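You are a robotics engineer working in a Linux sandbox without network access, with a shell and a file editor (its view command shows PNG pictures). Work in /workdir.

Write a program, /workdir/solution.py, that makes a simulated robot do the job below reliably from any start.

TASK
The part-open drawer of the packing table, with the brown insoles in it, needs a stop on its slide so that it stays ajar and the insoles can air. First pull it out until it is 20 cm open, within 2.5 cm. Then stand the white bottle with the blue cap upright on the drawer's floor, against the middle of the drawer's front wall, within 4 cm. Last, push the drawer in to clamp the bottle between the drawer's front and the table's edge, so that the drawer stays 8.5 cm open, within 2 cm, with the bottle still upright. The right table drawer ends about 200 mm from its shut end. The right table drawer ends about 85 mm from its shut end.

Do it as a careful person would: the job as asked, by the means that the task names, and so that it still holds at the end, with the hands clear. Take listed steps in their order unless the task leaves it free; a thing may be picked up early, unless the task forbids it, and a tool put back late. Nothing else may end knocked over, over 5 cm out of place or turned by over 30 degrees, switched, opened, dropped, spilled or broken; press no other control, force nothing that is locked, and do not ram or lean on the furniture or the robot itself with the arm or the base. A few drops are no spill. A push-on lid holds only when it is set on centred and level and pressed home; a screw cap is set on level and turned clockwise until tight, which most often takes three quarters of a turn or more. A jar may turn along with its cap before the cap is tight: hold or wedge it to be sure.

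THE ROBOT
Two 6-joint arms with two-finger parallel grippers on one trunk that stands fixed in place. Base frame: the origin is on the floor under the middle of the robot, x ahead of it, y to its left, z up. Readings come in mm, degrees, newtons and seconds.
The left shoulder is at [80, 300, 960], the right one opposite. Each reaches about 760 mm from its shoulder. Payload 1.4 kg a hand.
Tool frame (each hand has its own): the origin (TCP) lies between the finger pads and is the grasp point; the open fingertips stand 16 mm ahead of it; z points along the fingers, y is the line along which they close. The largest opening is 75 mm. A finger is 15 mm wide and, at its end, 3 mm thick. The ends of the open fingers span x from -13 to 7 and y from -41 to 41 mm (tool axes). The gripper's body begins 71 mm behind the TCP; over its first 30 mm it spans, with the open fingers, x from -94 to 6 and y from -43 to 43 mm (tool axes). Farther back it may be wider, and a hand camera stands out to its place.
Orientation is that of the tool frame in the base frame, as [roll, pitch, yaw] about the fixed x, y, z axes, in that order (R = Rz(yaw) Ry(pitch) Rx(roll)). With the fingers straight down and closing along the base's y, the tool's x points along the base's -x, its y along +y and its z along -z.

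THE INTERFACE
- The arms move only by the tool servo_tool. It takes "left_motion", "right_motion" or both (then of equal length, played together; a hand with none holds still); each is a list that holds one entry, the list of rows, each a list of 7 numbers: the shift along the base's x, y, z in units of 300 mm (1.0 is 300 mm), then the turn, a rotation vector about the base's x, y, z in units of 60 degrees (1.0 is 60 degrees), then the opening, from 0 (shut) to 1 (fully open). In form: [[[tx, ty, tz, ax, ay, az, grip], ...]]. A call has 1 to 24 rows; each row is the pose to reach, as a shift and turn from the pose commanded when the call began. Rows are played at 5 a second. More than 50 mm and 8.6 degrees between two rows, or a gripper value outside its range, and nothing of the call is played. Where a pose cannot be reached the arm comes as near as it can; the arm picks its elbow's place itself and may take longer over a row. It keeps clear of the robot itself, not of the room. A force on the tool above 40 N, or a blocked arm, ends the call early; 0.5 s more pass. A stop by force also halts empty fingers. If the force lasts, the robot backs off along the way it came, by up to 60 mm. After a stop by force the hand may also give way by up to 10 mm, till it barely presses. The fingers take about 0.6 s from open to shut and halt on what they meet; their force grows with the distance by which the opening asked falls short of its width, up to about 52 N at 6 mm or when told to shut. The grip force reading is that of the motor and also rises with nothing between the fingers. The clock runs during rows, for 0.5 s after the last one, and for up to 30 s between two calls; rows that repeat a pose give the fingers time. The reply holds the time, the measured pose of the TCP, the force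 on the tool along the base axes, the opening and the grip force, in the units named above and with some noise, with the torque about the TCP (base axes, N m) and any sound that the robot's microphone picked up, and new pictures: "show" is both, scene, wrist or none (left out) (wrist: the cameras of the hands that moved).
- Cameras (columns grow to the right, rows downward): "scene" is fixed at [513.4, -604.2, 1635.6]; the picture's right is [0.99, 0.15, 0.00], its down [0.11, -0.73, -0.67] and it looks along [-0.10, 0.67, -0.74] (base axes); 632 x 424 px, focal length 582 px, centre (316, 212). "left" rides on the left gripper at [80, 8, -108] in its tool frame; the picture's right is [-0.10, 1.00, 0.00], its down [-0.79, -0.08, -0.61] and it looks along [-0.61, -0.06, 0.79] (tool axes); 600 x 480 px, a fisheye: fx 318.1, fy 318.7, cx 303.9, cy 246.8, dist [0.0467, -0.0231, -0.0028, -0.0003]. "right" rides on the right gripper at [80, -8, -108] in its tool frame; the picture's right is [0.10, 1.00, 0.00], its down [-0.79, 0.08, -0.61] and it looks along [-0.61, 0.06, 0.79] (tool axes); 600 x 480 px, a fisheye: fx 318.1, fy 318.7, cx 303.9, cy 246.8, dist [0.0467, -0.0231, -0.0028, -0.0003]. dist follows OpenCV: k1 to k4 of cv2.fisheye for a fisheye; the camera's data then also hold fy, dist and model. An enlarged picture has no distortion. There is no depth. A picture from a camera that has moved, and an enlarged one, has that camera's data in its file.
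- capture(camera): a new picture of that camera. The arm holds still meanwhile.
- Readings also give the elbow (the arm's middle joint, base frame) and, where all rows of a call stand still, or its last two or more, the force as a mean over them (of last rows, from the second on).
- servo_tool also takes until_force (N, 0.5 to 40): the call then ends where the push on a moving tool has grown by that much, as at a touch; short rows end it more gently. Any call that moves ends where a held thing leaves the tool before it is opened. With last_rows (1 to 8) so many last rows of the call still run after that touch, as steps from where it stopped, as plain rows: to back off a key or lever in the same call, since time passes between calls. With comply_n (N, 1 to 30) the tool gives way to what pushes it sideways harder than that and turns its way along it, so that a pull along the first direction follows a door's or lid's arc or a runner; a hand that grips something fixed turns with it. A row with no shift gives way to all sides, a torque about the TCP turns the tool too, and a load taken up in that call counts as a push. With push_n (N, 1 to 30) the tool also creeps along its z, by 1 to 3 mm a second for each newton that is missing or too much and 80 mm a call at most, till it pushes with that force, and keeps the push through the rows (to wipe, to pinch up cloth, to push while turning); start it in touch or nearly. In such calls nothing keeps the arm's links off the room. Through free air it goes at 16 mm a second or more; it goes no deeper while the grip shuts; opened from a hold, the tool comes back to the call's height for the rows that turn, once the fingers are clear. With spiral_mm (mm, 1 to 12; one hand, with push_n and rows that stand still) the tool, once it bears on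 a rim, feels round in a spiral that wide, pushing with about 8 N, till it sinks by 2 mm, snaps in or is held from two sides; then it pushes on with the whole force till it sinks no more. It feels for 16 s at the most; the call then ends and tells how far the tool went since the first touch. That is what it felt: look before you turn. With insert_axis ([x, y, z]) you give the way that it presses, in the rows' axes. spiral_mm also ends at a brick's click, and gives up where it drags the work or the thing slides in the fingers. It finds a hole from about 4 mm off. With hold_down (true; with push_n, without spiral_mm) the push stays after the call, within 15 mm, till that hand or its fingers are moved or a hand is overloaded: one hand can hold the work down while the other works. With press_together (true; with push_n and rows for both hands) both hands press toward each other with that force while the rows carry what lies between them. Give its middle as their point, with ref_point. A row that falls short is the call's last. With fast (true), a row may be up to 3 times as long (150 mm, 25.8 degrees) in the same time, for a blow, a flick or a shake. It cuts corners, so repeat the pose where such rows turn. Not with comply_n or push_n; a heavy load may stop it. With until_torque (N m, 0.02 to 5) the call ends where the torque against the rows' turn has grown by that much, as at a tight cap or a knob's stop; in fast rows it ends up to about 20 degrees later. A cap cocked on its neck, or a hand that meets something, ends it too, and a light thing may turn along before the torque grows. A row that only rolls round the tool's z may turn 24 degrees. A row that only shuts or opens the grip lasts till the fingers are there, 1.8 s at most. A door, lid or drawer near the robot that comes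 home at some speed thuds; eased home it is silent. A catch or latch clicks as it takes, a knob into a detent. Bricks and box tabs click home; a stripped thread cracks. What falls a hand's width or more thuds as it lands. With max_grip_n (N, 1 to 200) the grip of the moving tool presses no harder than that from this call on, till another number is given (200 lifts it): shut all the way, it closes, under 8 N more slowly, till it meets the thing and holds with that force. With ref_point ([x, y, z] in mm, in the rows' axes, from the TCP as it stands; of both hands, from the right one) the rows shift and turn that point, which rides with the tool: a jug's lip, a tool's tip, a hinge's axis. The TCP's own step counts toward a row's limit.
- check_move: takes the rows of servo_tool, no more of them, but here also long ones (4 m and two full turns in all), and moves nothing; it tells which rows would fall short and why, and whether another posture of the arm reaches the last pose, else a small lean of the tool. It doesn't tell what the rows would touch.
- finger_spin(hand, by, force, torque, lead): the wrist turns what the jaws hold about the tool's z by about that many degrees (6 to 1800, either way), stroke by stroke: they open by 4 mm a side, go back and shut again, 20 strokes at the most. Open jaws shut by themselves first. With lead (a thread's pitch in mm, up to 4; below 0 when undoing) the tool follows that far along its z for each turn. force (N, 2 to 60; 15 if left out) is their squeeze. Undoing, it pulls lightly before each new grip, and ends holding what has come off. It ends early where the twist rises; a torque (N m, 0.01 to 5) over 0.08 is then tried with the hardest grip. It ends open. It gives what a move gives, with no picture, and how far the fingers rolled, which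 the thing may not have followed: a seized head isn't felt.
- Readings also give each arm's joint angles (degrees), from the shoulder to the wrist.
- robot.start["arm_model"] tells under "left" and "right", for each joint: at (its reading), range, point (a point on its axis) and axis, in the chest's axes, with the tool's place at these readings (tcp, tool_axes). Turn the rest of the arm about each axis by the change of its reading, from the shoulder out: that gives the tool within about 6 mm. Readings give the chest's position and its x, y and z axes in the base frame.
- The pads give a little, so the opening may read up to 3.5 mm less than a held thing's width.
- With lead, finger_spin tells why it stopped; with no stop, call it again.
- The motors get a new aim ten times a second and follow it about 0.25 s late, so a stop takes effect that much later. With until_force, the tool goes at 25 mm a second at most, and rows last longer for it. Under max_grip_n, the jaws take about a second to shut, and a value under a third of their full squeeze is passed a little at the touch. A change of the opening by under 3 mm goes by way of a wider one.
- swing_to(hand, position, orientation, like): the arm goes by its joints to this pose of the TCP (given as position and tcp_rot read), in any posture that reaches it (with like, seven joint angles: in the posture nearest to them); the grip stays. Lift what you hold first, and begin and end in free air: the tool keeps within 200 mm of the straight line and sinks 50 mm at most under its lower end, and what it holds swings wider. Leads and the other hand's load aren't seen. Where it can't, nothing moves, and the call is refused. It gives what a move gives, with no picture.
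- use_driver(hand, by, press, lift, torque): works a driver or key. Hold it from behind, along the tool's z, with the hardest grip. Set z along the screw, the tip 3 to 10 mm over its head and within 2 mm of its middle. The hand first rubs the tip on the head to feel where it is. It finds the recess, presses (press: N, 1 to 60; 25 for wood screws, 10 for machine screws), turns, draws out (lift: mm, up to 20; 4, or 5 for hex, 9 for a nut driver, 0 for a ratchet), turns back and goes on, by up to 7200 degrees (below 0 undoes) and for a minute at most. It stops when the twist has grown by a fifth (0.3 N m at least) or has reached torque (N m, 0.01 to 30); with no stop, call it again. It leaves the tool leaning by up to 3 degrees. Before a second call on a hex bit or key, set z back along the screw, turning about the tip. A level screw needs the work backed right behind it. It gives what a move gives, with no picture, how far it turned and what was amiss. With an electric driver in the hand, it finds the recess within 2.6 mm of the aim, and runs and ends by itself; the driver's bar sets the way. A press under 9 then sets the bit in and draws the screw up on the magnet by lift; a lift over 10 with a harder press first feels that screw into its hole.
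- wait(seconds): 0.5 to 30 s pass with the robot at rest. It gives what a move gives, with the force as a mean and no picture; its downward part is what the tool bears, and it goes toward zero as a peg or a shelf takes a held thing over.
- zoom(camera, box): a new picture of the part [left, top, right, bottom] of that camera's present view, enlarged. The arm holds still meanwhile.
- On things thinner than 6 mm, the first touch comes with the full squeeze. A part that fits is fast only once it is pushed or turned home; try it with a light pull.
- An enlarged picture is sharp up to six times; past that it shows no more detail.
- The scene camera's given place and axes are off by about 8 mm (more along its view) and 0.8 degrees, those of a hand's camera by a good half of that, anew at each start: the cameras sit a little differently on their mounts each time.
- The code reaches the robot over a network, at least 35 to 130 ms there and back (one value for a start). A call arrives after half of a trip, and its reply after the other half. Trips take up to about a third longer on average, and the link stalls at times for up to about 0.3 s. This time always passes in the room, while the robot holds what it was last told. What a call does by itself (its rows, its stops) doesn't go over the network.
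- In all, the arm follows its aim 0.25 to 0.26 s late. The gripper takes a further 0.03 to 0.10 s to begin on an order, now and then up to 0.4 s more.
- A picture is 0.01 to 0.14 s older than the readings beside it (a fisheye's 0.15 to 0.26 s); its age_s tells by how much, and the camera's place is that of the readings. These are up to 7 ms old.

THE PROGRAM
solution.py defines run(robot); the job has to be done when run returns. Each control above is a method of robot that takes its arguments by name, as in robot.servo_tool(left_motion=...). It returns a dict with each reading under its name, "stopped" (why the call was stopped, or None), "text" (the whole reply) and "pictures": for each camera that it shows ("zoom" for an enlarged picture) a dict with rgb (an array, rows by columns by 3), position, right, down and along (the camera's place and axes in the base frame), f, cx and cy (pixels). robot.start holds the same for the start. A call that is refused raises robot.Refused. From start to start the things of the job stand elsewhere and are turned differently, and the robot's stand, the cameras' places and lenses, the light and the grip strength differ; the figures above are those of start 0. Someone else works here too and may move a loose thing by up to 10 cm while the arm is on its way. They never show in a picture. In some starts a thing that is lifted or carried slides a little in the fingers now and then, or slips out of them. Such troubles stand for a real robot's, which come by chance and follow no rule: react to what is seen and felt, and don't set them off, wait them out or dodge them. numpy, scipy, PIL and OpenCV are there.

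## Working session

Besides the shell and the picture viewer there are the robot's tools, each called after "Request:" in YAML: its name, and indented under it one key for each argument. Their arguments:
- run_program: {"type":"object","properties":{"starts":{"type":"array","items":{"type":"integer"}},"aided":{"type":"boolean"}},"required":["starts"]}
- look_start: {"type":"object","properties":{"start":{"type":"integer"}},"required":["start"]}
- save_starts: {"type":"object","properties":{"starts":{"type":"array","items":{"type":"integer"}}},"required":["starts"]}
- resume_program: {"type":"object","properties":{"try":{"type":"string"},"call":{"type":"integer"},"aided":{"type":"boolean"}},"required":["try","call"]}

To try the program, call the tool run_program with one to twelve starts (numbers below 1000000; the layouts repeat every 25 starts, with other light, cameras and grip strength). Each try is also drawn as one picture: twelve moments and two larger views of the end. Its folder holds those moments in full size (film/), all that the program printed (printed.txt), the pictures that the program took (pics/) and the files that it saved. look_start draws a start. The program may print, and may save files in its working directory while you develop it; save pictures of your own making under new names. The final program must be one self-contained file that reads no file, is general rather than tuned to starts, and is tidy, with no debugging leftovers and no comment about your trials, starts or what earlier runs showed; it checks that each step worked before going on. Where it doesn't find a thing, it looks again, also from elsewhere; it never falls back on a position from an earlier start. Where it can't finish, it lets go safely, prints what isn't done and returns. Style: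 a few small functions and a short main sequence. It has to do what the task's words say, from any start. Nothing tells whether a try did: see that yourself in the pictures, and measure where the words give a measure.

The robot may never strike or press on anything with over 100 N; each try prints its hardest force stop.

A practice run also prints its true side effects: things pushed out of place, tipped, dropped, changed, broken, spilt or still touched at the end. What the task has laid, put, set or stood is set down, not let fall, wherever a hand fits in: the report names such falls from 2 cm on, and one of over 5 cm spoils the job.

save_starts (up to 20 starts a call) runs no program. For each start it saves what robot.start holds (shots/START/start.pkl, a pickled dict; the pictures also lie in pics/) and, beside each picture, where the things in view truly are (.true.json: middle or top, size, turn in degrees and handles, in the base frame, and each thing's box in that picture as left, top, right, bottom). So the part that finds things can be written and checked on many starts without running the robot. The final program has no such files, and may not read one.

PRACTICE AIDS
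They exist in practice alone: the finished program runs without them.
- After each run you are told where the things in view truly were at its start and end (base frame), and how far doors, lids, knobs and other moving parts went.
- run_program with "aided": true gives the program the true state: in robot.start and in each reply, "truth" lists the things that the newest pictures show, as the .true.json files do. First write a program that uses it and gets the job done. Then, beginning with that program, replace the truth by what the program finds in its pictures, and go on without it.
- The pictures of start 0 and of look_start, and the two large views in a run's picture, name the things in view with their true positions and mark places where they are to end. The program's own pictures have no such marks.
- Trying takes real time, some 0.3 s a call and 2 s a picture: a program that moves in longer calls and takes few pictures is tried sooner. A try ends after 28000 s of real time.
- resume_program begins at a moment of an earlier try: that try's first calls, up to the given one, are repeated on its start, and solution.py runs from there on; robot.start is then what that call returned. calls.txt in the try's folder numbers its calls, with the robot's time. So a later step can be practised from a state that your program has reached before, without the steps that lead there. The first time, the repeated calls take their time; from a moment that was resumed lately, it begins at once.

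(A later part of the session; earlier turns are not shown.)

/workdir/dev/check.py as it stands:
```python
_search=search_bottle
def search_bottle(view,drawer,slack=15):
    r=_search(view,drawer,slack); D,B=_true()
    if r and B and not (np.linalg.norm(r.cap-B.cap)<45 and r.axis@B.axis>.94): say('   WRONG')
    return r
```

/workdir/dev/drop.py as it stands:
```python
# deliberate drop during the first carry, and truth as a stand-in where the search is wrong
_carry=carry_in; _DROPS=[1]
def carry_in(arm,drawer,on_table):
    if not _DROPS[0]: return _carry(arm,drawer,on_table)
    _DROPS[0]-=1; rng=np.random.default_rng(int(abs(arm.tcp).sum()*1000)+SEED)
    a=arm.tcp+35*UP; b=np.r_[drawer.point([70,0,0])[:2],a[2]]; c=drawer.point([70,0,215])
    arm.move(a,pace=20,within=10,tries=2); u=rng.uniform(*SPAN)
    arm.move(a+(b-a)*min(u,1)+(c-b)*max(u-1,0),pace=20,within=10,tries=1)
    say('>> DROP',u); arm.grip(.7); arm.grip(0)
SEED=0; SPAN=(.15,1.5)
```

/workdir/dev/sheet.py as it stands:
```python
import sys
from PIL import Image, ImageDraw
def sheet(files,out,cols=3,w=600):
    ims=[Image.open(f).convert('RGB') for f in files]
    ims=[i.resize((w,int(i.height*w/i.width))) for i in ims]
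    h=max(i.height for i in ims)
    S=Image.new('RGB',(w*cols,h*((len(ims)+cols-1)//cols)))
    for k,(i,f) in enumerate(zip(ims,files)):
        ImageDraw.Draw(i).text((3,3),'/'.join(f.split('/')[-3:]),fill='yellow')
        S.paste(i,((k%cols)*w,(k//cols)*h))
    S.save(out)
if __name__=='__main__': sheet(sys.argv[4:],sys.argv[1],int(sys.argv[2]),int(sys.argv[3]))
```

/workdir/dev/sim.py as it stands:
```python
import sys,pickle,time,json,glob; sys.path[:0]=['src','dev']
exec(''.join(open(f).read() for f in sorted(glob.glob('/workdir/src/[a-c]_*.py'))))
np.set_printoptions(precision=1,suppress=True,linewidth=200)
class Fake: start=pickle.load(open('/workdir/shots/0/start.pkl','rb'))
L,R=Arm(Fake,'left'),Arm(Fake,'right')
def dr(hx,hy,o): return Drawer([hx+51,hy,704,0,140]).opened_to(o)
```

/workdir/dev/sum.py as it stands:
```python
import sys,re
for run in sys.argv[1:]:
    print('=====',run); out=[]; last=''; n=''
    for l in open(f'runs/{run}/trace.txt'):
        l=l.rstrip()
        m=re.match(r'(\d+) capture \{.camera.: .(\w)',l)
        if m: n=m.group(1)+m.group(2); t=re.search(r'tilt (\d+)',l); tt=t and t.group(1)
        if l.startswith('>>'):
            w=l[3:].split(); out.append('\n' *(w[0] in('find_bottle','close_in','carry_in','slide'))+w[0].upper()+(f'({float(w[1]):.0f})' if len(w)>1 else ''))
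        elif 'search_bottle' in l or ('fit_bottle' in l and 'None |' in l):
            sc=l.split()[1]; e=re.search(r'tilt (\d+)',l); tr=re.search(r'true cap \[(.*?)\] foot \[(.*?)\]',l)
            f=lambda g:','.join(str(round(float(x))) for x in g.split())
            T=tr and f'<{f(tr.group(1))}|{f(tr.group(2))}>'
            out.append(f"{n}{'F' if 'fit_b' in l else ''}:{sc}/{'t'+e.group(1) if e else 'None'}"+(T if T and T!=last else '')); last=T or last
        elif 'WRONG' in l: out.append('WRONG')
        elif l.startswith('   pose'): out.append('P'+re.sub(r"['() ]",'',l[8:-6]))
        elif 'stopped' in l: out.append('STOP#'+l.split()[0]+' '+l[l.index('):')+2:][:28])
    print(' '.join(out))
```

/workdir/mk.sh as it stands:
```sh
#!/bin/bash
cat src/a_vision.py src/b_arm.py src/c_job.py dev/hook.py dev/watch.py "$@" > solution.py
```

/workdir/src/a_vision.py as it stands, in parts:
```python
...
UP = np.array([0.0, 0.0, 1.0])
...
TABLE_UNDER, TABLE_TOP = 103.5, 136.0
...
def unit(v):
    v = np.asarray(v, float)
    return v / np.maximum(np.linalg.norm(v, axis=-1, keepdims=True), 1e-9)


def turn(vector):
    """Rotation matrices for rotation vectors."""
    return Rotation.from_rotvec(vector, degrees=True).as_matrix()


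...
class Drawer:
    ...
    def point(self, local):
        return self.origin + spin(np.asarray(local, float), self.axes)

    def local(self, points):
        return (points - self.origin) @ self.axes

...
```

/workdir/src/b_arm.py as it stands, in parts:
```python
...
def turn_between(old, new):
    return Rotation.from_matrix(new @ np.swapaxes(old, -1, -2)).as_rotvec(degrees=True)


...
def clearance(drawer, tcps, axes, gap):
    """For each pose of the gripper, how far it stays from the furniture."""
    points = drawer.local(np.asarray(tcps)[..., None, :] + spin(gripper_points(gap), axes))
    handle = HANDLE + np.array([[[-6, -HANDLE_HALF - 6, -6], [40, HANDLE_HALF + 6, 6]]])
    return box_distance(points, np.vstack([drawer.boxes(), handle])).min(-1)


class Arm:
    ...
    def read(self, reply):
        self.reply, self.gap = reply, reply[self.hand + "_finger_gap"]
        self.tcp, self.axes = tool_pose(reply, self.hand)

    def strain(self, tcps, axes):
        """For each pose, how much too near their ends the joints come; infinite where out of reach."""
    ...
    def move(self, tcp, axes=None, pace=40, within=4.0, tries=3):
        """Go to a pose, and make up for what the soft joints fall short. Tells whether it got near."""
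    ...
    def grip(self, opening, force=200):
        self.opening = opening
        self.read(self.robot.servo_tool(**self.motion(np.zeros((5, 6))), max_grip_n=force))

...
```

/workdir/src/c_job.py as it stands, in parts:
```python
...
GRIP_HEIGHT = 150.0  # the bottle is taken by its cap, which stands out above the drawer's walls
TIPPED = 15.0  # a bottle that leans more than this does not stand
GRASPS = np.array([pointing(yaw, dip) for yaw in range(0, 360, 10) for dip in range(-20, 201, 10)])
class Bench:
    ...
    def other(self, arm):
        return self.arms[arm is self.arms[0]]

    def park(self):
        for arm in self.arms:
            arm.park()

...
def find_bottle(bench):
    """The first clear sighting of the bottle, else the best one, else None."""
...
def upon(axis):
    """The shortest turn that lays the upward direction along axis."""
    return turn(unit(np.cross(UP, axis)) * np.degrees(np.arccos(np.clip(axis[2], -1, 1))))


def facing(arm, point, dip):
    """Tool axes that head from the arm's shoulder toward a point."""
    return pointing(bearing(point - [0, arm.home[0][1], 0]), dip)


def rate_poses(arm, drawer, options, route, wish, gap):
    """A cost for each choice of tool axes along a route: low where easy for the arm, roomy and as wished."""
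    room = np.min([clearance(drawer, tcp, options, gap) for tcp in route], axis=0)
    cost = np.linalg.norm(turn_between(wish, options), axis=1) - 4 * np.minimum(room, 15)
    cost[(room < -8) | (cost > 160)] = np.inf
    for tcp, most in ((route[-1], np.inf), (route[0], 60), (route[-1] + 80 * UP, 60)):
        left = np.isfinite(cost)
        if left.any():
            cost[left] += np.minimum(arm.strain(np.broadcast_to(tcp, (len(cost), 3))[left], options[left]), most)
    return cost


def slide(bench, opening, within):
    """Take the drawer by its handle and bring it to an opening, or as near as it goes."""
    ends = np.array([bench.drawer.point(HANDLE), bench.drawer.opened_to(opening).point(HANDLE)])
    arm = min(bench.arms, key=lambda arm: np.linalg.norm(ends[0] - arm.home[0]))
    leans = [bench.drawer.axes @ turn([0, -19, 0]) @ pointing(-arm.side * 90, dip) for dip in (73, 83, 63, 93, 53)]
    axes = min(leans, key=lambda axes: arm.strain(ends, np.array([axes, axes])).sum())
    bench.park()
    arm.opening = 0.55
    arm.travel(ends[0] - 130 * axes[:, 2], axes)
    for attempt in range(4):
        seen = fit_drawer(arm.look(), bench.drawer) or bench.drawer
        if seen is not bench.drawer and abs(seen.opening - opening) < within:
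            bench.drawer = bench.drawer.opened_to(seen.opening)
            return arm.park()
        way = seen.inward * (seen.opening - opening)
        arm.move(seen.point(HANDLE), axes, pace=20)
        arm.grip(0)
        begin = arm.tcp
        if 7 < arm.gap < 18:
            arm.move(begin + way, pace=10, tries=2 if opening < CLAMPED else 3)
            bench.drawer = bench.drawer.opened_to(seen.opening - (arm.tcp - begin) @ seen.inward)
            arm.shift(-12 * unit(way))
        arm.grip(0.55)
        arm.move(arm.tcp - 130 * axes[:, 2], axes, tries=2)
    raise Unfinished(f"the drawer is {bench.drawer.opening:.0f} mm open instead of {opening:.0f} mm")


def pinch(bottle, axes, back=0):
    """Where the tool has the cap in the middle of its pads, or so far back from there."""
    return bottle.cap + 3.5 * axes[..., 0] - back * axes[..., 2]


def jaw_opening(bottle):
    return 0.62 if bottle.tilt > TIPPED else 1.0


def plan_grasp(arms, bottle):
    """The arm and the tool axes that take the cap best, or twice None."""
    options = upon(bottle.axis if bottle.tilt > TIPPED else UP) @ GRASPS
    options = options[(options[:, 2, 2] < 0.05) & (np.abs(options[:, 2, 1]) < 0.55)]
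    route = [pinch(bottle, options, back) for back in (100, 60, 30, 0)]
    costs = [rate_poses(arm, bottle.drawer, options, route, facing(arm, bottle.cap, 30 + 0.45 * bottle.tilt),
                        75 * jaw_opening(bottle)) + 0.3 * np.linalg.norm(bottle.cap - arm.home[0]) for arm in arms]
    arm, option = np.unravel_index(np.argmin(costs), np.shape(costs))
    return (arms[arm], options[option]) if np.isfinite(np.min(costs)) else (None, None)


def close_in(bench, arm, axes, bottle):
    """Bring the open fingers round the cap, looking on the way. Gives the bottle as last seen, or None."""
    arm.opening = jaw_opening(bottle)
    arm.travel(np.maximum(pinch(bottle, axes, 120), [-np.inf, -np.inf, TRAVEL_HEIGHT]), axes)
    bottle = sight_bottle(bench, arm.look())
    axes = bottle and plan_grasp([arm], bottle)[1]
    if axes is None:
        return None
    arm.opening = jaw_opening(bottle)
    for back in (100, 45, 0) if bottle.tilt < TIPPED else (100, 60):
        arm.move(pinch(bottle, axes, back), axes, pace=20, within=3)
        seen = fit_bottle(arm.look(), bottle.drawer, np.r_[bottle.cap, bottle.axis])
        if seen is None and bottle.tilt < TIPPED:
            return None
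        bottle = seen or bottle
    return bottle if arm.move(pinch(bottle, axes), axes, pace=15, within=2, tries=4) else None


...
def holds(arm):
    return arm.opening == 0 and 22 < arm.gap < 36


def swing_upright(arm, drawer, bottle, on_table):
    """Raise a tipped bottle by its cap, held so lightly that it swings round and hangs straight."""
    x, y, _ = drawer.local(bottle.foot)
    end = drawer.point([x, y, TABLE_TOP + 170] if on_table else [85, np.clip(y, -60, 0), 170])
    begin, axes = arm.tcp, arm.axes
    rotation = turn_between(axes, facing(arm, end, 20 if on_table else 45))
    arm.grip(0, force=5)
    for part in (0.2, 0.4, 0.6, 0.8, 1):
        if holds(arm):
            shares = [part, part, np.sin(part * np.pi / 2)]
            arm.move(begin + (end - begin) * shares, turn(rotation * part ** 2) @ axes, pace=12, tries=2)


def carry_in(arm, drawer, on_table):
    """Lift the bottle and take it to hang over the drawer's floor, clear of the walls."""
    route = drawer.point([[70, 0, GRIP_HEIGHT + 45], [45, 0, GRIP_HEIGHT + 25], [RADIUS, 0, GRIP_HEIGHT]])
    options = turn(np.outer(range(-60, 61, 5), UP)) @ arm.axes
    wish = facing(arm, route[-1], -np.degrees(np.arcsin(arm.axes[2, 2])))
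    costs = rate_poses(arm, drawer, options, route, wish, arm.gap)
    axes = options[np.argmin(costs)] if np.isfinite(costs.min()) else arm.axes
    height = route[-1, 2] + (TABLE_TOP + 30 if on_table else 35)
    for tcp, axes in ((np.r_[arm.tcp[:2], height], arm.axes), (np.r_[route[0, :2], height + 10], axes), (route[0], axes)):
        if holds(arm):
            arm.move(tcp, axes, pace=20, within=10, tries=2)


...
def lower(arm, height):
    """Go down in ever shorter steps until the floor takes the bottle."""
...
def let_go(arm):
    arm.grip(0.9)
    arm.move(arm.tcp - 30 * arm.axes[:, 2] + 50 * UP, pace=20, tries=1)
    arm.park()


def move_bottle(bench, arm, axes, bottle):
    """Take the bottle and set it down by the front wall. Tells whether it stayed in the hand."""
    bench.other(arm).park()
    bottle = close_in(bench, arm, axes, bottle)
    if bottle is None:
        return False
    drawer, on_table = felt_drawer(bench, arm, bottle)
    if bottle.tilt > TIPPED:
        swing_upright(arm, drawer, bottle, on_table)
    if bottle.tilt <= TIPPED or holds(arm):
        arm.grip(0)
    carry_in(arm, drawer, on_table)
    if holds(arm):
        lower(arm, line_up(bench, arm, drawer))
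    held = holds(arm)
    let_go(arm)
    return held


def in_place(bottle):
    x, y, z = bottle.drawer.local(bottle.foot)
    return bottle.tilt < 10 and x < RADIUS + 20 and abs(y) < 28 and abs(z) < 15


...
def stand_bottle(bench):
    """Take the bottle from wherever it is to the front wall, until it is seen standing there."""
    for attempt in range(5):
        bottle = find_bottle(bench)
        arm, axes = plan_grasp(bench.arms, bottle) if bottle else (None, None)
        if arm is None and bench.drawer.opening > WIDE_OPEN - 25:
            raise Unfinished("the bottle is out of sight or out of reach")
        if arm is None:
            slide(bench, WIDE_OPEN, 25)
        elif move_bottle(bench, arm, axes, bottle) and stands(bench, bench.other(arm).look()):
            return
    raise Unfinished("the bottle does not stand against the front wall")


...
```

```bash
cd /workdir; python - <<'EOF'
p='src/c_job.py'; s=open(p).read()
def rep(a,b):
    global s
    assert s.count(a)==1,(s.count(a),a)
    s=s.replace(a,b)
def func(name,nxt,new):
    global s
    a=s.index('def '+name+'('); b=s.index('def '+nxt+'(') if nxt else len(s)
    s=s[:a]+new.lstrip('\n')+('\n\n' if nxt else '')+s[b:]
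func('rate_poses','slide','''
def rate_poses(arm, drawer, options, route, onward, wish, gap):
    """A cost for each choice of tool axes along a route and in an onward pose: low where easy, roomy and as wished."""
    room = np.min([clearance(drawer, tcp, options, gap) for tcp in route], axis=0)
    cost = np.linalg.norm(turn_between(wish, options), axis=1) - 4 * np.minimum(room, 15)
    cost[(room < -8) | (cost > 170)] = np.inf
    for tcp, axes, most in ((route[-1], options, np.inf), (route[0], options, 60), (*onward, 60)):
        left = np.isfinite(cost)
        if left.any():
            cost[left] += np.minimum(arm.strain(np.broadcast_to(tcp, (len(cost), 3))[left], axes[left]), most)
    return cost
''')
func('plan_grasp','close_in','''
def righted(bottle, drawer, axes):
    """The pose in which a hand with these axes ends when it has raised a tipped bottle."""
    x, y, z = drawer.local(bottle.foot)
    place = [np.clip(x - drawer.edge, 50, 80) + drawer.edge, y, TABLE_TOP] if z > TABLE_TOP / 2 else [90, np.clip(y, -60, 10), 0]
    return drawer.point(place) + GRIP_HEIGHT * UP, turn(20 * unit(np.cross(bottle.axis, UP))) @ axes


def plan_grasp(arms, bottle, near=None):
    """The arm and the tool axes, if wanted near given ones, that take the cap best, or twice None."""
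    tipped = bottle.tilt > TIPPED
    options = upon(bottle.axis if tipped else UP) @ GRASPS
    options = options[(options[:, 2, 2] < 0.05) & (np.abs(options[:, 2, 1]) < 0.55)]
    if near is not None:
        options = options[np.argsort(np.linalg.norm(turn_between(near, options), axis=1))[:40]]
    route = [pinch(bottle, options, back) for back in (100, 60, 30, 0)]
    onward = righted(bottle, bottle.drawer, options) if tipped else (route[-1] + 80 * UP, options)
    costs = [rate_poses(arm, bottle.drawer, options, route, onward, facing(arm, bottle.cap, 30 + 0.55 * bottle.tilt),
                        75 * jaw_opening(bottle)) + 0.3 * np.linalg.norm(bottle.cap - arm.home[0]) for arm in arms]
    arm, option = np.unravel_index(np.argmin(costs), np.shape(costs))
    return (arms[arm], options[option]) if np.isfinite(np.min(costs)) else (None, None)
''')
rep('''    axes = bottle and plan_grasp([arm], bottle)[1]
''','''    axes = bottle and plan_grasp([arm], bottle, axes)[1]
''')
rep('''        arm.move(pinch(bottle, axes, back), axes, pace=20, within=3)
        seen =''','''        if not arm.move(pinch(bottle, axes, back), axes, pace=20, within=3):
            return None
        seen =''')
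func('swing_upright','carry_in','''
def raise_upright(arm, drawer, bottle):
    """Raise a tipped bottle by its cap, held so lightly that it swings round and keeps its foot down."""
    arm.grip(0, force=5)
    begin, axes = arm.tcp, arm.axes
    end, turned = righted(bottle, drawer, axes)
    for part in (0.2, 0.4, 0.6, 0.8, 1):
        if holds(arm):
            shares = [1 - np.cos(part * np.pi / 2)] * 2 + [np.sin(part * np.pi / 2)]
            arm.move(begin + (end - begin) * shares, turn(turn_between(axes, turned) * part ** 3) @ axes, pace=12, within=8, tries=2)
    lower(arm, arm.tcp[2] - end[2])
''')
rep('rate_poses(arm, drawer, options, route, wish, arm.gap)','rate_poses(arm, drawer, options, route, (route[-1] + 80 * UP, options), wish, arm.gap)')
rep('''    bench.other(arm).park()
    bottle = close_in''','''    bench.park()
    bottle = close_in''')
rep('''    if bottle.tilt > TIPPED:
        swing_upright(arm, drawer, bottle, on_table)
    if bottle.tilt <= TIPPED or holds(arm):
        arm.grip(0)
    carry_in(arm, drawer, on_table)
''','''    if bottle.tilt > TIPPED:
        raise_upright(arm, drawer, bottle)
        let_go(arm)
        return False
    arm.grip(0)
    carry_in(arm, drawer, on_table)
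''')
rep('''    for attempt in range(5):
        bottle = find_bottle(bench)
''','''    for attempt in range(10):
        bottle = find_bottle(bench)
        if bottle and in_place(bottle):
            return
''')
open(p,'w').write(s)
p='dev/watch.py'; s=open(p).read()
rep('swing_upright','raise_upright'); open(p,'w').write(s)
EOF
sed -i 's/SEED=0/SEED=1/' dev/drop.py; ./mk.sh dev/drop.py dev/check.py; python dev/sim.py && echo ok
```

```text
ok
```

Request:
run_program:
  starts: [6,42,48,36,39,41,44,47]
  aided: true

```text
start 6: the program ran to its end; ended at 203 s after 122 calls; force stops 0; side effects: none; picture: runs/021_start6/film.png
truly, at the start (base frame, mm): right table drawer middle [609.0, 30.0, 732.0], slid to 140.0 (shut 0.0, open 340.0); sole wash bottle middle [666.0, -31.0, 919.0], turned 71.0 degrees; right insole middle [645.0, 149.0, 709.0], turned -92.0 degrees; right insole middle [651.0, 151.0, 706.0], turned -89.0 degrees; emergency stop button middle [679.0, -572.0, 929.0], slid to 0.0 (shut 0.0, open 8.0); lid middle [666.0, -31.0, 993.0], turned 71.0 degrees; red stop button middle [679.0, -638.0, 912.0], slid to -0.0 (shut 0.0, open 4.0)
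truly, at the end (base frame, mm): right table drawer middle [665.0, 30.0, 732.0], slid to 84.2 (shut 0.0, open 340.0); sole wash bottle middle [570.0, 16.0, 783.0], turned 82.0 degrees; lid middle [570.0, 16.0, 858.0], turned 82.0 degrees; right insole middle [701.0, 149.0, 709.0], turned -92.0 degrees; emergency stop button middle [679.0, -572.0, 929.0], slid to 0.0 (shut 0.0, open 8.0); right insole middle [707.0, 151.0, 706.0], turned -89.0 degrees; red stop button middle [679.0, -638.0, 912.0], slid to -0.0 (shut 0.0, open 4.0)
truly, parts that move: right table drawer slides from 0 (shut) to 340 (open) mm: 140 at the start, 84.2 to 201.7 on the way, 84.2 at the end; emergency stop button slides from 0 (shut) to 8 (open) mm: 0 at the start, 0 to 0 on the way, 0 at the end; red stop button slides from 0 (shut) to 4 (open) mm: -0 at the start, -0 to -0 on the way, -0 at the end; detector power button slides from 0 (shut) to 3 (open) mm: -0 at the start, -0 to -0 on the way, -0 at the end; small right shoe strap turns from 0 (shut) to 47 (open) degrees: 22 at the start, 22 to 22 on the way, 22 at the end; small right shoe strap middle turns from 0 (shut) to 43 (open) degrees: 17.9 at the start, 17.9 to 17.9 on the way, 17.9 at the end; small right shoe strap root turns from 0 (shut) to 33 (open) degrees: 8 at the start, 8 to 8 on the way, 8 at the end

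start 42: the program ran to its end; ended at 165 s after 100 calls; force stops 0; side effects: none; picture: runs/021_start42/film.png
truly, at the start (base frame, mm): right table drawer middle [609.0, -20.0, 732.0], slid to 140.0 (shut 0.0, open 340.0); sole wash bottle middle [660.0, -42.0, 919.0], turned 112.0 degrees; right insole middle [645.0, 99.0, 709.0], turned -92.0 degrees; right insole middle [651.0, 101.0, 706.0], turned -89.0 degrees; lid middle [660.0, -42.0, 993.0], turned 112.0 degrees; emergency stop button middle [679.0, -622.0, 929.0], slid to 0.0 (shut 0.0, open 8.0); left insole middle [752.0, -129.0, 706.0], turned -90.0 degrees
truly, at the end (base frame, mm): right table drawer middle [665.0, -20.0, 732.0], slid to 84.3 (shut 0.0, open 340.0); sole wash bottle middle [570.0, -33.0, 783.0], turned 112.0 degrees; inside of the right drawer top [739.0, -20.0, 704.0], turned -90.0 degrees; lid middle [570.0, -33.0, 858.0], turned 112.0 degrees; right insole middle [701.0, 99.0, 709.0], turned -92.0 degrees; right insole middle [707.0, 101.0, 706.0], turned -89.0 degrees; emergency stop button middle [679.0, -622.0, 929.0], slid to 0.0 (shut 0.0, open 8.0)
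truly, parts that move: right table drawer slides from 0 (shut) to 340 (open) mm: 140 at the start, 84.3 to 198.5 on the way, 84.3 at the end; emergency stop button slides from 0 (shut) to 8 (open) mm: 0 at the start, 0 to 0 on the way, 0 at the end; detector power button slides from 0 (shut) to 3 (open) mm: -0 at the start, -0 to -0 on the way, -0 at the end; small right shoe strap turns from 0 (shut) to 47 (open) degrees: 22 at the start, 22 to 22 on the way, 22 at the end; small right shoe tongue turns from 0 (shut) to -55 (open) degrees: -50 at the start, -50 to -50 on the way, -50 at the end; small right shoe strap middle turns from 0 (shut) to 43 (open) degrees: 17.9 at the start, 17.9 to 17.9 on the way, 17.9 at the end; small right shoe strap root turns from 0 (shut) to 33 (open) degrees: 8 at the start, 8 to 8 on the way, 8 at the end

start 48: the program ran to its end; ended at 233 s after 147 calls; force stops 0; side effects: wash bottle was dropped, not set down; sole wash bottle was let fall 13 cm into its place; picture: runs/021_start48/film.png
truly, at the start (base frame, mm): right table drawer middle [659.0, 80.0, 732.0], slid to 140.0 (shut 0.0, open 340.0); sole wash bottle middle [699.0, 29.0, 919.0], turned 78.0 degrees; inside of the right drawer top [733.0, 80.0, 704.0], turned -90.0 degrees; right insole middle [695.0, 199.0, 709.0], turned -92.0 degrees; right insole middle [701.0, 201.0, 706.0], turned -89.0 degrees; emergency stop button middle [729.0, -522.0, 929.0], slid to 0.0 (shut 0.0, open 8.0); lid middle [699.0, 29.0, 993.0], turned 78.0 degrees; red stop button middle [729.0, -588.0, 912.0], slid to -0.0 (shut 0.0, open 4.0)
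truly, at the end (base frame, mm): right table drawer middle [716.0, 80.0, 732.0], slid to 82.7 (shut 0.0, open 340.0); sole wash bottle middle [621.0, 78.0, 783.0], turned 75.0 degrees; lid middle [620.0, 78.0, 858.0], turned 75.0 degrees; emergency stop button middle [729.0, -522.0, 929.0], slid to 0.0 (shut 0.0, open 8.0); right insole middle [752.0, 199.0, 709.0], turned -92.0 degrees; right insole middle [759.0, 201.0, 706.0], turned -89.0 degrees; red stop button middle [729.0, -588.0, 912.0], slid to -0.0 (shut 0.0, open 4.0)
truly, parts that move: right table drawer slides from 0 (shut) to 340 (open) mm: 140 at the start, 82.7 to 196.5 on the way, 82.7 at the end; emergency stop button slides from 0 (shut) to 8 (open) mm: 0 at the start, 0 to 0 on the way, 0 at the end; red stop button slides from 0 (shut) to 4 (open) mm: -0 at the start, -0 to -0 on the way, -0 at the end; detector power button slides from 0 (shut) to 3 (open) mm: -0 at the start, -0 to -0 on the way, -0 at the end; small right shoe strap turns from 0 (shut) to 47 (open) degrees: 22 at the start, 22 to 22 on the way, 22 at the end; small right shoe tongue turns from 0 (shut) to -55 (open) degrees: -50 at the start, -50 to -50 on the way, -50 at the end; small right shoe strap middle turns from 0 (shut) to 43 (open) degrees: 17.9 at the start, 17.9 to 17.9 on the way, 17.9 at the end; small right shoe strap root turns from 0 (shut) to 33 (open) degrees: 8 at the start, 8 to 8 on the way, 8 at the end

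start 36: the program ran to its end; ended at 475 s after 229 calls; force stops 0; side effects: wash bottle tipped; wash bottle was dropped, not set down; picture: runs/021_start36/film.png
truly, at the start (base frame, mm): right table drawer middle [609.0, 30.0, 732.0], slid to 140.0 (shut 0.0, open 340.0); sole wash bottle middle [645.0, -5.0, 919.0], turned -13.0 degrees; right insole middle [645.0, 149.0, 709.0], turned -92.0 degrees; right insole middle [651.0, 151.0, 706.0], turned -89.0 degrees; emergency stop button middle [679.0, -572.0, 929.0], slid to 0.0 (shut 0.0, open 8.0); lid middle [645.0, -5.0, 993.0], turned -14.0 degrees; red stop button middle [679.0, -638.0, 912.0], slid to -0.0 (shut 0.0, open 4.0)
truly, at the end (base frame, mm): right table drawer middle [550.0, 30.0, 732.0], slid to 198.5 (shut 0.0, open 340.0); sole wash bottle middle [574.0, -111.0, 731.0], turned 165.0 degrees; inside of the right drawer top [625.0, 30.0, 704.0], turned -90.0 degrees; lid middle [555.0, -183.0, 731.0], turned 165.0 degrees; right insole middle [586.0, 149.0, 709.0], turned -92.0 degrees; right insole middle [593.0, 151.0, 706.0], turned -89.0 degrees; emergency stop button middle [679.0, -572.0, 929.0], slid to 0.0 (shut 0.0, open 8.0); left insole middle [694.0, -79.0, 706.0], turned -90.0 degrees; left insole middle [700.0, 39.0, 706.0], turned -90.0 degrees; red stop button middle [679.0, -638.0, 912.0], slid to -0.0 (shut 0.0, open 4.0)
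truly, parts that move: right table drawer slides from 0 (shut) to 340 (open) mm: 140 at the start, 139.9 to 198.6 on the way, 198.5 at the end; emergency stop button slides from 0 (shut) to 8 (open) mm: 0 at the start, 0 to 0 on the way, 0 at the end; red stop button slides from 0 (shut) to 4 (open) mm: -0 at the start, -0 to -0 on the way, -0 at the end; detector power button slides from 0 (shut) to 3 (open) mm: -0 at the start, -0 to -0 on the way, -0 at the end
Not done: the bottle does not stand against the front wall

start 39: the program ran to its end; ended at 222 s after 113 calls; force stops 0; side effects: wash bottle tipped; wash bottle was dropped, not set down; picture: runs/021_start39/film.png
truly, at the start (base frame, mm): right table drawer middle [609.0, 80.0, 732.0], slid to 140.0 (shut 0.0, open 340.0); sole wash bottle middle [660.0, 27.0, 919.0], turned 153.0 degrees; inside of the right drawer top [683.0, 80.0, 704.0], turned -90.0 degrees; right insole middle [645.0, 199.0, 709.0], turned -92.0 degrees; right insole middle [651.0, 201.0, 706.0], turned -89.0 degrees; emergency stop button middle [679.0, -522.0, 929.0], slid to 0.0 (shut 0.0, open 8.0); lid middle [660.0, 27.0, 993.0], turned 153.0 degrees; red stop button middle [679.0, -588.0, 912.0], slid to -0.0 (shut 0.0, open 4.0); green start button middle [679.0, -636.0, 912.0], slid to -0.0 (shut 0.0, open 4.0)
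truly, at the end (base frame, mm): right table drawer middle [578.0, 80.0, 732.0], slid to 170.6 (shut 0.0, open 340.0); sole wash bottle middle [510.0, 169.0, 732.0], turned -153.0 degrees; inside of the right drawer top [652.0, 80.0, 704.0], turned -90.0 degrees; lid middle [476.0, 236.0, 732.0], turned -153.0 degrees; right insole middle [612.0, 192.0, 709.0], turned -101.0 degrees; right insole middle [626.0, 200.0, 706.0], turned -90.0 degrees; emergency stop button middle [679.0, -522.0, 929.0], slid to 0.0 (shut 0.0, open 8.0); red stop button middle [679.0, -588.0, 912.0], slid to -0.0 (shut 0.0, open 4.0); left insole middle [727.0, 89.0, 706.0], turned -90.0 degrees; green start button middle [679.0, -636.0, 912.0], slid to -0.0 (shut 0.0, open 4.0)
truly, parts that move: right table drawer slides from 0 (shut) to 340 (open) mm: 140 at the start, 140 to 199.1 on the way, 170.6 at the end; emergency stop button slides from 0 (shut) to 8 (open) mm: 0 at the start, 0 to 0 on the way, 0 at the end; red stop button slides from 0 (shut) to 4 (open) mm: -0 at the start, -0 to -0 on the way, -0 at the end; green start button slides from 0 (shut) to 4 (open) mm: -0 at the start, -0 to -0 on the way, -0 at the end; detector power button slides from 0 (shut) to 3 (open) mm: -0 at the start, -0 to -0 on the way, -0 at the end; small right shoe strap turns from 0 (shut) to 47 (open) degrees: 22 at the start, 22 to 22 on the way, 22 at the end; small right shoe tongue turns from 0 (shut) to -55 (open) degrees: -50 at the start, -50 to -50 on the way, -50 at the end; small right shoe strap middle turns from 0 (shut) to 43 (open) degrees: 17.9 at the start, 17.9 to 17.9 on the way, 17.9 at the end
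Not done: the bottle does not stand against the front wall

start 41: the program ran to its end; ended at 479 s after 212 calls; force stops 2, the hardest at 40 N; side effects: wash bottle tipped; wash bottle was dropped, not set down; picture: runs/021_start41/film.png
truly, at the start (base frame, mm): right table drawer middle [659.0, 30.0, 732.0], slid to 140.0 (shut 0.0, open 340.0); sole wash bottle middle [708.0, -18.0, 919.0], turned -66.0 degrees; right insole middle [695.0, 149.0, 709.0], turned -92.0 degrees; right insole middle [701.0, 151.0, 706.0], turned -89.0 degrees; emergency stop button middle [729.0, -572.0, 929.0], slid to 0.0 (shut 0.0, open 8.0); lid middle [708.0, -18.0, 993.0], turned -66.0 degrees
truly, at the end (base frame, mm): right table drawer middle [645.0, 30.0, 732.0], slid to 153.7 (shut 0.0, open 340.0); sole wash bottle middle [597.0, -94.0, 732.0], turned 179.0 degrees; inside of the right drawer top [719.0, 30.0, 704.0], turned -90.0 degrees; lid middle [595.0, -168.0, 732.0], turned 179.0 degrees; right insole middle [681.0, 149.0, 709.0], turned -92.0 degrees; right insole middle [688.0, 151.0, 706.0], turned -89.0 degrees; emergency stop button middle [729.0, -572.0, 929.0], slid to 0.0 (shut 0.0, open 8.0)
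truly, parts that move: right table drawer slides from 0 (shut) to 340 (open) mm: 140 at the start, 140 to 202.5 on the way, 153.7 at the end; emergency stop button slides from 0 (shut) to 8 (open) mm: 0 at the start, 0 to 0 on the way, 0 at the end; detector power button slides from 0 (shut) to 3 (open) mm: -0 at the start, -0 to -0 on the way, -0 at the end; small right shoe strap turns from 0 (shut) to 47 (open) degrees: 22 at the start, 22 to 22 on the way, 22 at the end; small right shoe strap middle turns from 0 (shut) to 43 (open) degrees: 17.9 at the start, 17.9 to 17.9 on the way, 17.9 at the end; red stop button slides from 0 (shut) to 4 (open) mm: -0 at the start, -0 to -0 on the way, -0 at the end; green start button slides from 0 (shut) to 4 (open) mm: -0 at the start, -0 to -0 on the way, -0 at the end
Not done: the bottle does not stand against the front wall

start 44: the program ran to its end; ended at 174 s after 104 calls; force stops 0; side effects: none; picture: runs/021_start44/film.png
truly, at the start (base frame, mm): right table drawer middle [609.0, 30.0, 732.0], slid to 140.0 (shut 0.0, open 340.0); sole wash bottle middle [654.0, -4.0, 919.0], turned -83.0 degrees; right insole middle [645.0, 149.0, 709.0], turned -92.0 degrees; right insole middle [651.0, 151.0, 706.0], turned -89.0 degrees; emergency stop button middle [679.0, -572.0, 929.0], slid to 0.0 (shut 0.0, open 8.0); lid middle [654.0, -4.0, 993.0], turned -83.0 degrees; red stop button middle [679.0, -638.0, 912.0], slid to -0.0 (shut 0.0, open 4.0)
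truly, at the end (base frame, mm): right table drawer middle [666.0, 30.0, 732.0], slid to 82.7 (shut 0.0, open 340.0); sole wash bottle middle [571.0, 33.0, 783.0], turned -75.0 degrees; lid middle [570.0, 34.0, 858.0], turned -75.0 degrees; right insole middle [702.0, 149.0, 709.0], turned -92.0 degrees; emergency stop button middle [679.0, -572.0, 929.0], slid to 0.0 (shut 0.0, open 8.0); right insole middle [709.0, 151.0, 706.0], turned -89.0 degrees; red stop button middle [679.0, -638.0, 912.0], slid to -0.0 (shut 0.0, open 4.0)
truly, parts that move: right table drawer slides from 0 (shut) to 340 (open) mm: 140 at the start, 82.7 to 199.8 on the way, 82.7 at the end; emergency stop button slides from 0 (shut) to 8 (open) mm: 0 at the start, 0 to 0 on the way, 0 at the end; red stop button slides from 0 (shut) to 4 (open) mm: -0 at the start, -0 to -0 on the way, -0 at the end; detector power button slides from 0 (shut) to 3 (open) mm: -0 at the start, -0 to -0 on the way, -0 at the end

start 47: the program ran to its end; ended at 173 s after 80 calls; force stops 0; side effects: wash bottle tipped; wash bottle was dropped, not set down; picture: runs/021_start47/film.png
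truly, at the start (base frame, mm): right table drawer middle [609.0, -20.0, 732.0], slid to 140.0 (shut 0.0, open 340.0); sole wash bottle middle [667.0, -52.0, 919.0], turned 109.0 degrees; right insole middle [645.0, 99.0, 709.0], turned -92.0 degrees; right insole middle [651.0, 101.0, 706.0], turned -89.0 degrees; lid middle [667.0, -52.0, 993.0], turned 109.0 degrees; emergency stop button middle [679.0, -622.0, 929.0], slid to 0.0 (shut 0.0, open 8.0); left insole middle [752.0, -129.0, 706.0], turned -90.0 degrees
truly, at the end (base frame, mm): right table drawer middle [547.0, -20.0, 732.0], slid to 201.8 (shut 0.0, open 340.0); sole wash bottle middle [484.0, -132.0, 732.0], turned -1.0 degrees; inside of the right drawer top [621.0, -20.0, 704.0], turned -90.0 degrees; lid middle [482.0, -207.0, 732.0], turned -1.0 degrees; right insole middle [583.0, 99.0, 709.0], turned -92.0 degrees; right insole middle [590.0, 101.0, 706.0], turned -89.0 degrees; left insole middle [691.0, -129.0, 706.0], turned -90.0 degrees; emergency stop button middle [679.0, -622.0, 929.0], slid to 0.0 (shut 0.0, open 8.0)
truly, parts that move: right table drawer slides from 0 (shut) to 340 (open) mm: 140 at the start, 140 to 201.9 on the way, 201.8 at the end; emergency stop button slides from 0 (shut) to 8 (open) mm: 0 at the start, 0 to 0 on the way, 0 at the end; detector power button slides from 0 (shut) to 3 (open) mm: -0 at the start, -0 to -0 on the way, -0 at the end; small right shoe strap turns from 0 (shut) to 47 (open) degrees: 22 at the start, 22 to 22 on the way, 22 at the end; small right shoe strap root turns from 0 (shut) to 33 (open) degrees: 8 at the start, 8 to 8 on the way, 8 at the end
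Not done: the bottle does not stand against the front wall
```

```bash
cd /workdir; cat > dev/s.sh <<'EOF'
#!/bin/bash
python dev/sum.py "$@" | sed 's/PLAN_GRASP //g; s/FIND_BOTTLE //; s/,y_z,-\?0.0,/,/g; s/yaw,//g; s/SLIDE(200) //; s/,dip,/d/g; s/,room,/r/g; s/,y_z,/y/g; s/ the held thing left the too/lost/; s/CLOSE_IN/CI/; s/RAISE_UPRIGHT/RAISE/; s/CARRY_IN LINE_UP/CARRY/' | grep -v '^ *$' | cut -c1-${W:-220} | awk -v M=${M:-12} '/=====/{n=0} {n++} n==1||(n>3&&n<=M+3)'
EOF
chmod +x dev/s.sh; M=9 dev/s.sh $(cd runs; ls -d 021_*)
```

```text
===== 021_start36
42s:None/None<130,-213,27|169,-65,27> 45r:0.12/None 48r:0.08/None 52l:0.1/None 55l:0.45/t90 Pright,50d57y-0.26r-1 
CI 61r:0.1/None 
63s:None/None 67r:0.13/None 70r:0.05/None 74l:0.11/None 77l:0.45/t89 Pright,56d48y-0.27r-1 
CI 83r:0.11/None 
85s:None/None 89r:0.11/None 92r:0.03/None 96l:0.07/None 99l:0.45/t90 Pright,57d48y-0.26r-1 
CI 103r:0.1/None 
105s:None/None 109r:0.11/None 112r:0.07/None 117l:0.06/None 120l:0.45/t90 Pright,68d50y-0.1r-1 
CI 124r:0.16/None 
126s:None/None 130r:0.12/None 133r:0.07/None 138l:0.09/None 141l:0.46/t90 Pright,69d50y-0.09r-1 
===== 021_start39
46s:0.35/t90<24,156,27|93,20,27> Pleft,-49d38y0.29r-7 
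CI 48l:0.14/None 
50s:0.35/t90 Pleft,-74d39y-0.23r-8 
CI 53l:0.17/None 
55s:0.36/t90 Pleft,-74d17y-0.54r-8 
CI 58l:0.09/None 
60s:0.35/t90 Pleft,-74d39y-0.23r-8 
CI 62l:0.17/None 
64s:0.35/t90 Pleft,148d66y-0.22r-8 
===== 021_start41
42s:0.37/t89<83,-199,28|87,-46,28> Pright,79d40y-0.2r-1 
CI 46r:0.09/None 
48s:0.38/t90 Pright,77d80y-0.03r13 
CI 52r:0.39/t91 Pright,55d52y-0.38r-1 
61s:0.0/None<76,-198,28|80,-45,28> 64r:0.14/None 67r:0.05/None 71l:0.05/None 74l:0.41/t89 Pright,30d52y-0.55r-1 
CI 80r:0.28/t91 Pright,76d36y-0.32r-3 82rF:0.08/None 86rF:0.0/None<77,-198,28|81,-45,28> STOP#87  the force on the tool passe 
91s:0.0/None<76,-198,28|80,-45,28> 94r:0.35/t92 Pright,55d49y-0.46r-3 
CI 100r:0.15/None 
102s:0.06/None 106r:0.16/None 109r:0.08/None 113l:0.09/None 116l:0.4/t90 Pright,63d46y-0.38r-1 
===== 021_start42
44s:0.33/t1<91,-21,153|91,-21,0> Pright,20d30r16 
CI 47r:0.37/t2 Pright,30d30r17 
CARRY LOWER(20) LET_GO STANDS YES 
SLIDE(75) STANDS YES
===== 021_start44
41s:0.4/t0<198,-53,289|198,-53,136> Pright,20d20r125 
CI 44r:0.43/t2 Pright,20d20r127 
CARRY LOWER(21) LET_GO STANDS YES 
SLIDE(75) STANDS YES
===== 021_start47
42s:0.42/t92<61,-187,28|65,-34,28> Pright,88d48y-0.02r-1 
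CI 44r:0.11/None 
46s:0.42/t92 Pright,87d48y-0.02r-1 
CI 48r:0.13/None 
50s:0.42/t92 Pright,87d48y-0.02r-1 
CI 52r:0.11/None 
54s:0.42/t92 Pright,87d48y-0.02r-1 
CI 56r:0.13/None 
58s:0.42/t92 Pright,88d48y-0.02r-1 
===== 021_start48
43s:0.44/t48<-2,-28,120|112,-20,18> Pleft,3d22y0.05r10 
CI 47l:0.26/t49 Pleft,3d21y0.07r11 RAISE STOP#58 lost LOWER(-5) LET_GO 
64s:0.42/t46<-2,-31,120|112,-19,19> Pleft,5d24y0.11r14 
CI 67l:0.26/t49 Pleft,6d31y0.1r9 RAISE LOWER(3) LET_GO 
89s:0.37/t1<78,-12,153|78,-12,0> Pleft,-20d30r26 
CI 91l:0.37/t1 Pleft,-20d30r28 
CARRY LOWER(22) LET_GO STANDS YES 
SLIDE(75) STANDS YES
===== 021_start6
42s:0.47/t1<239,-64,289|239,-64,136> Pright,20d20r102 
CI 46r:0.37/t2 Pright,20d20r113 
CARRY_IN STOP#59 lost LET_GO 
64s:0.44/t0<193,-51,289|193,-51,136> Pright,20d20r130 
CI 67r:0.39/t3 Pright,20d20r141 
CARRY LOWER(25) LET_GO STANDS YES 
SLIDE(75) STANDS YES
```

```bash
cd /workdir; for r in 020_start35 020_start38 020_start49 020_start9 020_start48 017_start6 017_start7; do echo $r $(grep -A6 ">> line_up" runs/$r/trace.txt | grep capture | head -1 | cut -c1-100) $(awk '/swing_upright/{f=1} f&&/carry_in/{exit} f' runs/$r/trace.txt | tail -2 | head -1 | grep -o 'gap.*' | cut -c1-30); done; awk '/^50 /,/^62 /' runs/021_start48/trace.txt | cut -c1-200; awk '/>> raise/{n++} n==2' runs/021_start48/trace.txt | head -14 | cut -c1-200
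```

```text
020_start35 74 capture {'camera': 'right'} B[495.0, 75.0, 817.0] tilt 7 cap[488.0, 80.0, 891.0] open 198.8 gap 30.8 4.2
020_start38 68 capture {'camera': 'left'} B[569.0, 43.0, 836.0] tilt 17 cap[551.0, 31.0, 907.0] open 200.3 gap 30.8 5.4
020_start49 73 capture {'camera': 'left'} B[503.0, 32.0, 838.0] tilt 5 cap[495.0, 33.0, 912.0] open 199.7 gap 31.0 2.8
020_start9 94 capture {'camera': 'left'} B[509.0, 33.0, 823.0] tilt 8 cap[503.0, 23.0, 897.0] open 198.0 gap 30.8 2.3
020_start48 73 capture {'camera': 'right'} B[584.0, 72.0, 835.0] tilt 25 cap[554.0, 83.0, 903.0] open 202.5 gap 30.9 7.1
017_start6 205 capture {'camera': 'left'} B[503.0, 28.0, 825.0] tilt 5 cap[496.0, 29.0, 899.0] open 200.2 gap 0.0 2.5
017_start7 125 capture {'camera': 'right'} B[543.0, 78.0, 831.0] tilt 9 cap[533.0, 84.0, 904.0] open 201.4 gap 30.8 6.5
50 capture {'camera': 'left'} B[531.0, 56.0, 774.0] tilt 49 cap[475.0, 52.0, 824.0] open 196.0
   fit_bottle 0.24 cap [  1.8 -31.1 122.2] foot [118.2 -26.4  23.1] tilt 50 | true cap [ -2. -28. 120.] foot [112.  -19.9  18.2] abs err [-4.2 -9.9 12. ] 1.7 s
51 L t 83.5 3 d [ 36.8   1.3 -14. ] [0.5 0.6 0.2] -> [412.1, 39.7, 855.6] [169.6, 68.9, 172.1] F [-3.0, 1.8, 1.3] gap 46.0 0.1 
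52 capture {'camera': 'left'} B[531.0, 56.0, 774.0] tilt 49 cap[475.0, 52.0, 824.0] open 196.0
   fit_bottle 0.19 cap [  1.9 -28.9 123.9] foot [119.1 -24.2  25.6] tilt 50 | true cap [ -2. -28. 120.] foot [112.  -19.9  18.2] abs err [-4.1 -7.6 13.7] 1.7 s
53 L t 87.1 6 d [ 57.6   4.9 -21.2] [ 0.  -0.1 -0.1] -> [469.1, 45.2, 832.1] [169.0, 68.6, 171.6] F [-2.5, 1.8, 2.2] gap 46.0 0.1 
54 L t 88.0 2 d [ 0.6 -0.6  2.3] [-0.2 -0.4 -0.2] -> [470.8, 43.5, 834.6] [169.3, 69.4, 171.7] F [-1.2, 0.0, 1.5] gap 46.0 0.1 
>> raise_upright
55 L t 90.6 5 d [0. 0. 0.] [0. 0. 0.] -> [471.3, 42.3, 835.5] [169.9, 69.6, 172.0] F [-2.0, 0.3, 1.4] gap 32.8 6.0 
56 L t 91.5 2 d [4.5 0.3 9.7] [-0.   0.2 -0. ] -> [473.0, 42.9, 835.7] [168.7, 68.6, 170.8] F [-0.8, -0.2, -3.1] gap 32.5 6.0 
57 L t 92.5 2 d [ 2.8 -0.3  9.5] [-0.6 -0.8  0.1] -> [473.8, 45.0, 839.8] [167.9, 68.3, 170.0] F [0.6, -0.8, -4.2] gap 32.1 3.5 
58 L t 93.9 3 d [15.  -1.3 14.1] [-1.   0.1  0.1] -> [488.9, 43.0, 856.5] [171.4, 69.0, 173.4] F [0.5, -1.4, 1.6] gap 22.3 0.0 stopped in row 3 (left hand): the held thing left the tool; the commanded
59 L t 95.3 3 d [20.3  2.2  4.3] [ 0.3  3.7 -0. ] -> [506.8, 45.3, 862.0] [171.6, 65.2, 173.6] F [-3.7, 3.3, -0.2] gap 0.0 40.8 
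>> lower -4.812017312655712
>> let_go
60 L t 97.2 5 d [0. 0. 0.] [0. 0. 0.] -> [508.2, 45.2, 862.9] [172.3, 65.5, 174.2] F [-1.1, 1.3, 0.5] gap 67.6 0.0 
61 L t 98.8 5 d [-27.3  -1.3  62.3] [0. 0. 0.] -> [482.4, 44.6, 918.8] [171.9, 64.8, 173.5] F [2.7, -1.7, -1.0] gap 67.6 0.1 
62 L t 101.4 10 d [-83.6 255.3 -33.4] [-2.8 64.5  0.9] -> [397.1, 303.2, 888.7] [178.8, 1.1, 179.6] F [-7.6, -1.1, -0.7] gap 67.6 0.1 
>> raise_upright
75 L t 123.2 5 d [0. 0. 0.] [0. 0. 0.] -> [468.7, 38.3, 833.2] [169.6, 58.5, 173.7] F [-1.9, 2.7, 0.8] gap 30.7 6.1 
76 L t 124.2 2 d [ 4.6  0.5 10.1] [-0.   0.2 -0. ] -> [471.3, 39.0, 835.3] [169.1, 57.6, 172.9] F [-1.9, 1.5, -1.4] gap 30.7 5.9 
77 L t 125.1 2 d [ 2.  -0.2  8. ] [-0.4 -0.7  0.4] -> [471.5, 39.6, 836.0] [168.8, 57.4, 172.8] F [0.4, -0.6, -3.6] gap 30.7 5.9 
78 L t 126.3 3 d [15.2  0.7 16.4] [-0.7  0.2  0.2] -> [484.3, 43.3, 846.8] [169.1, 56.2, 173.1] F [0.8, -0.2, -3.8] gap 30.7 6.5 
79 L t 127.7 4 d [23.3 -0.7 12.8] [-0.9  2.1  0.2] -> [508.8, 42.8, 870.9] [171.4, 54.9, 175.5] F [-3.7, 3.2, -1.9] gap 30.7 6.2 
80 L t 128.6 2 d [ -1.2  -0.2 -11.3] [ 0.3  0.6 -0.3] -> [511.4, 41.1, 870.3] [171.8, 55.5, 175.7] F [-6.8, 5.2, 2.2] gap 30.7 6.0 
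81 L t 129.8 3 d [22.6  4.4 -6. ] [ 0.1  7.1 -0.2] -> [539.4, 43.4, 871.2] [173.0, 50.0, 176.7] F [-4.8, 3.1, 0.6] gap 30.7 5.8 
82 L t 130.8 2 d [-5.4  2.1 -6.9] [ 0.4  1.6 -0.3] -> [539.4, 43.5, 870.8] [173.3, 49.9, 177.1] F [-2.6, 2.0, 2.8] gap 30.7 5.8 
83 L t 132.1 4 d [23.8  5.2 -4.9] [-0.2 11.2 -0.5] -> [567.0, 46.2, 869.2] [175.1, 39.9, 177.4] F [-5.5, 3.3, 2.2] gap 30.7 6.1 
>> lower 3.331257629109814
84 L t 133.1 2 d [-0.  -0.  -2.5] [0. 0. 0.] -> [567.1, 46.1, 869.1] [175.1, 39.9, 177.4] F [-3.6, 1.8, 2.6] gap 30.7 5.7 
>> let_go
85 L t 134.9 5 d [0. 0. 0.] [0. 0. 0.] -> [567.5, 45.4, 870.5] [175.0, 40.2, 177.4] F [0.0, -0.2, -0.8] gap 67.6 0.0 
```

```bash
cd /workdir; python dev/fits.py 021_start47 42 44 ; cp pics/a.png pics/b1.png; python dev/fits.py 021_start39 46 48; cp pics/a.png pics/b2.png; python dev/fits.py 021_start48 43 47; python dev/sheet.py pics/a.png 1 800 pics/b1.png pics/b2.png pics/a.png
```

```text
Traceback (most recent call last):
  File "/workdir/dev/fits.py", line 23, in <module>
    save([picture(F[w]) for w in want],3 if len(want)>4 else 2)
          ~~~~~~~^^^^^^
  File "/workdir/dev/fits.py", line 17, in picture
    if pose is not None: draw(v,o,pose,k,im)
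                         ~~~~^^^^^^^^^^^^^^^
  File "/workdir/dev/t1.py", line 11, in draw
    cv2.circle(im,(int(u[0]*16),int(u[1]*16)),24,col or ((255,0,0) if d else (0,255,0)),-1,cv2.LINE_AA,4)
                                                                      ^
ValueError: The truth value of an array with more than one element is ambiguous. Use a.any() or a.all()
Traceback (most recent call last):
  File "/workdir/dev/fits.py", line 23, in <module>
    save([picture(F[w]) for w in want],3 if len(want)>4 else 2)
          ~~~~~~~^^^^^^
  File "/workdir/dev/fits.py", line 17, in picture
    if pose is not None: draw(v,o,pose,k,im)
                         ~~~~^^^^^^^^^^^^^^^
  File "/workdir/dev/t1.py", line 11, in draw
    cv2.circle(im,(int(u[0]*16),int(u[1]*16)),24,col or ((255,0,0) if d else (0,255,0)),-1,cv2.LINE_AA,4)
                                                                      ^
ValueError: The truth value of an array with more than one element is ambiguous. Use a.any() or a.all()
Traceback (most recent call last):
  File "/workdir/dev/fits.py", line 23, in <module>
    save([picture(F[w]) for w in want],3 if len(want)>4 else 2)
          ~~~~~~~^^^^^^
  File "/workdir/dev/fits.py", line 17, in picture
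    if pose is not None: draw(v,o,pose,k,im)
                         ~~~~^^^^^^^^^^^^^^^
  File "/workdir/dev/t1.py", line 11, in draw
    cv2.circle(im,(int(u[0]*16),int(u[1]*16)),24,col or ((255,0,0) if d else (0,255,0)),-1,cv2.LINE_AA,4)
                                                                      ^
ValueError: The truth value of an array with more than one element is ambiguous. Use a.any() or a.all()
```

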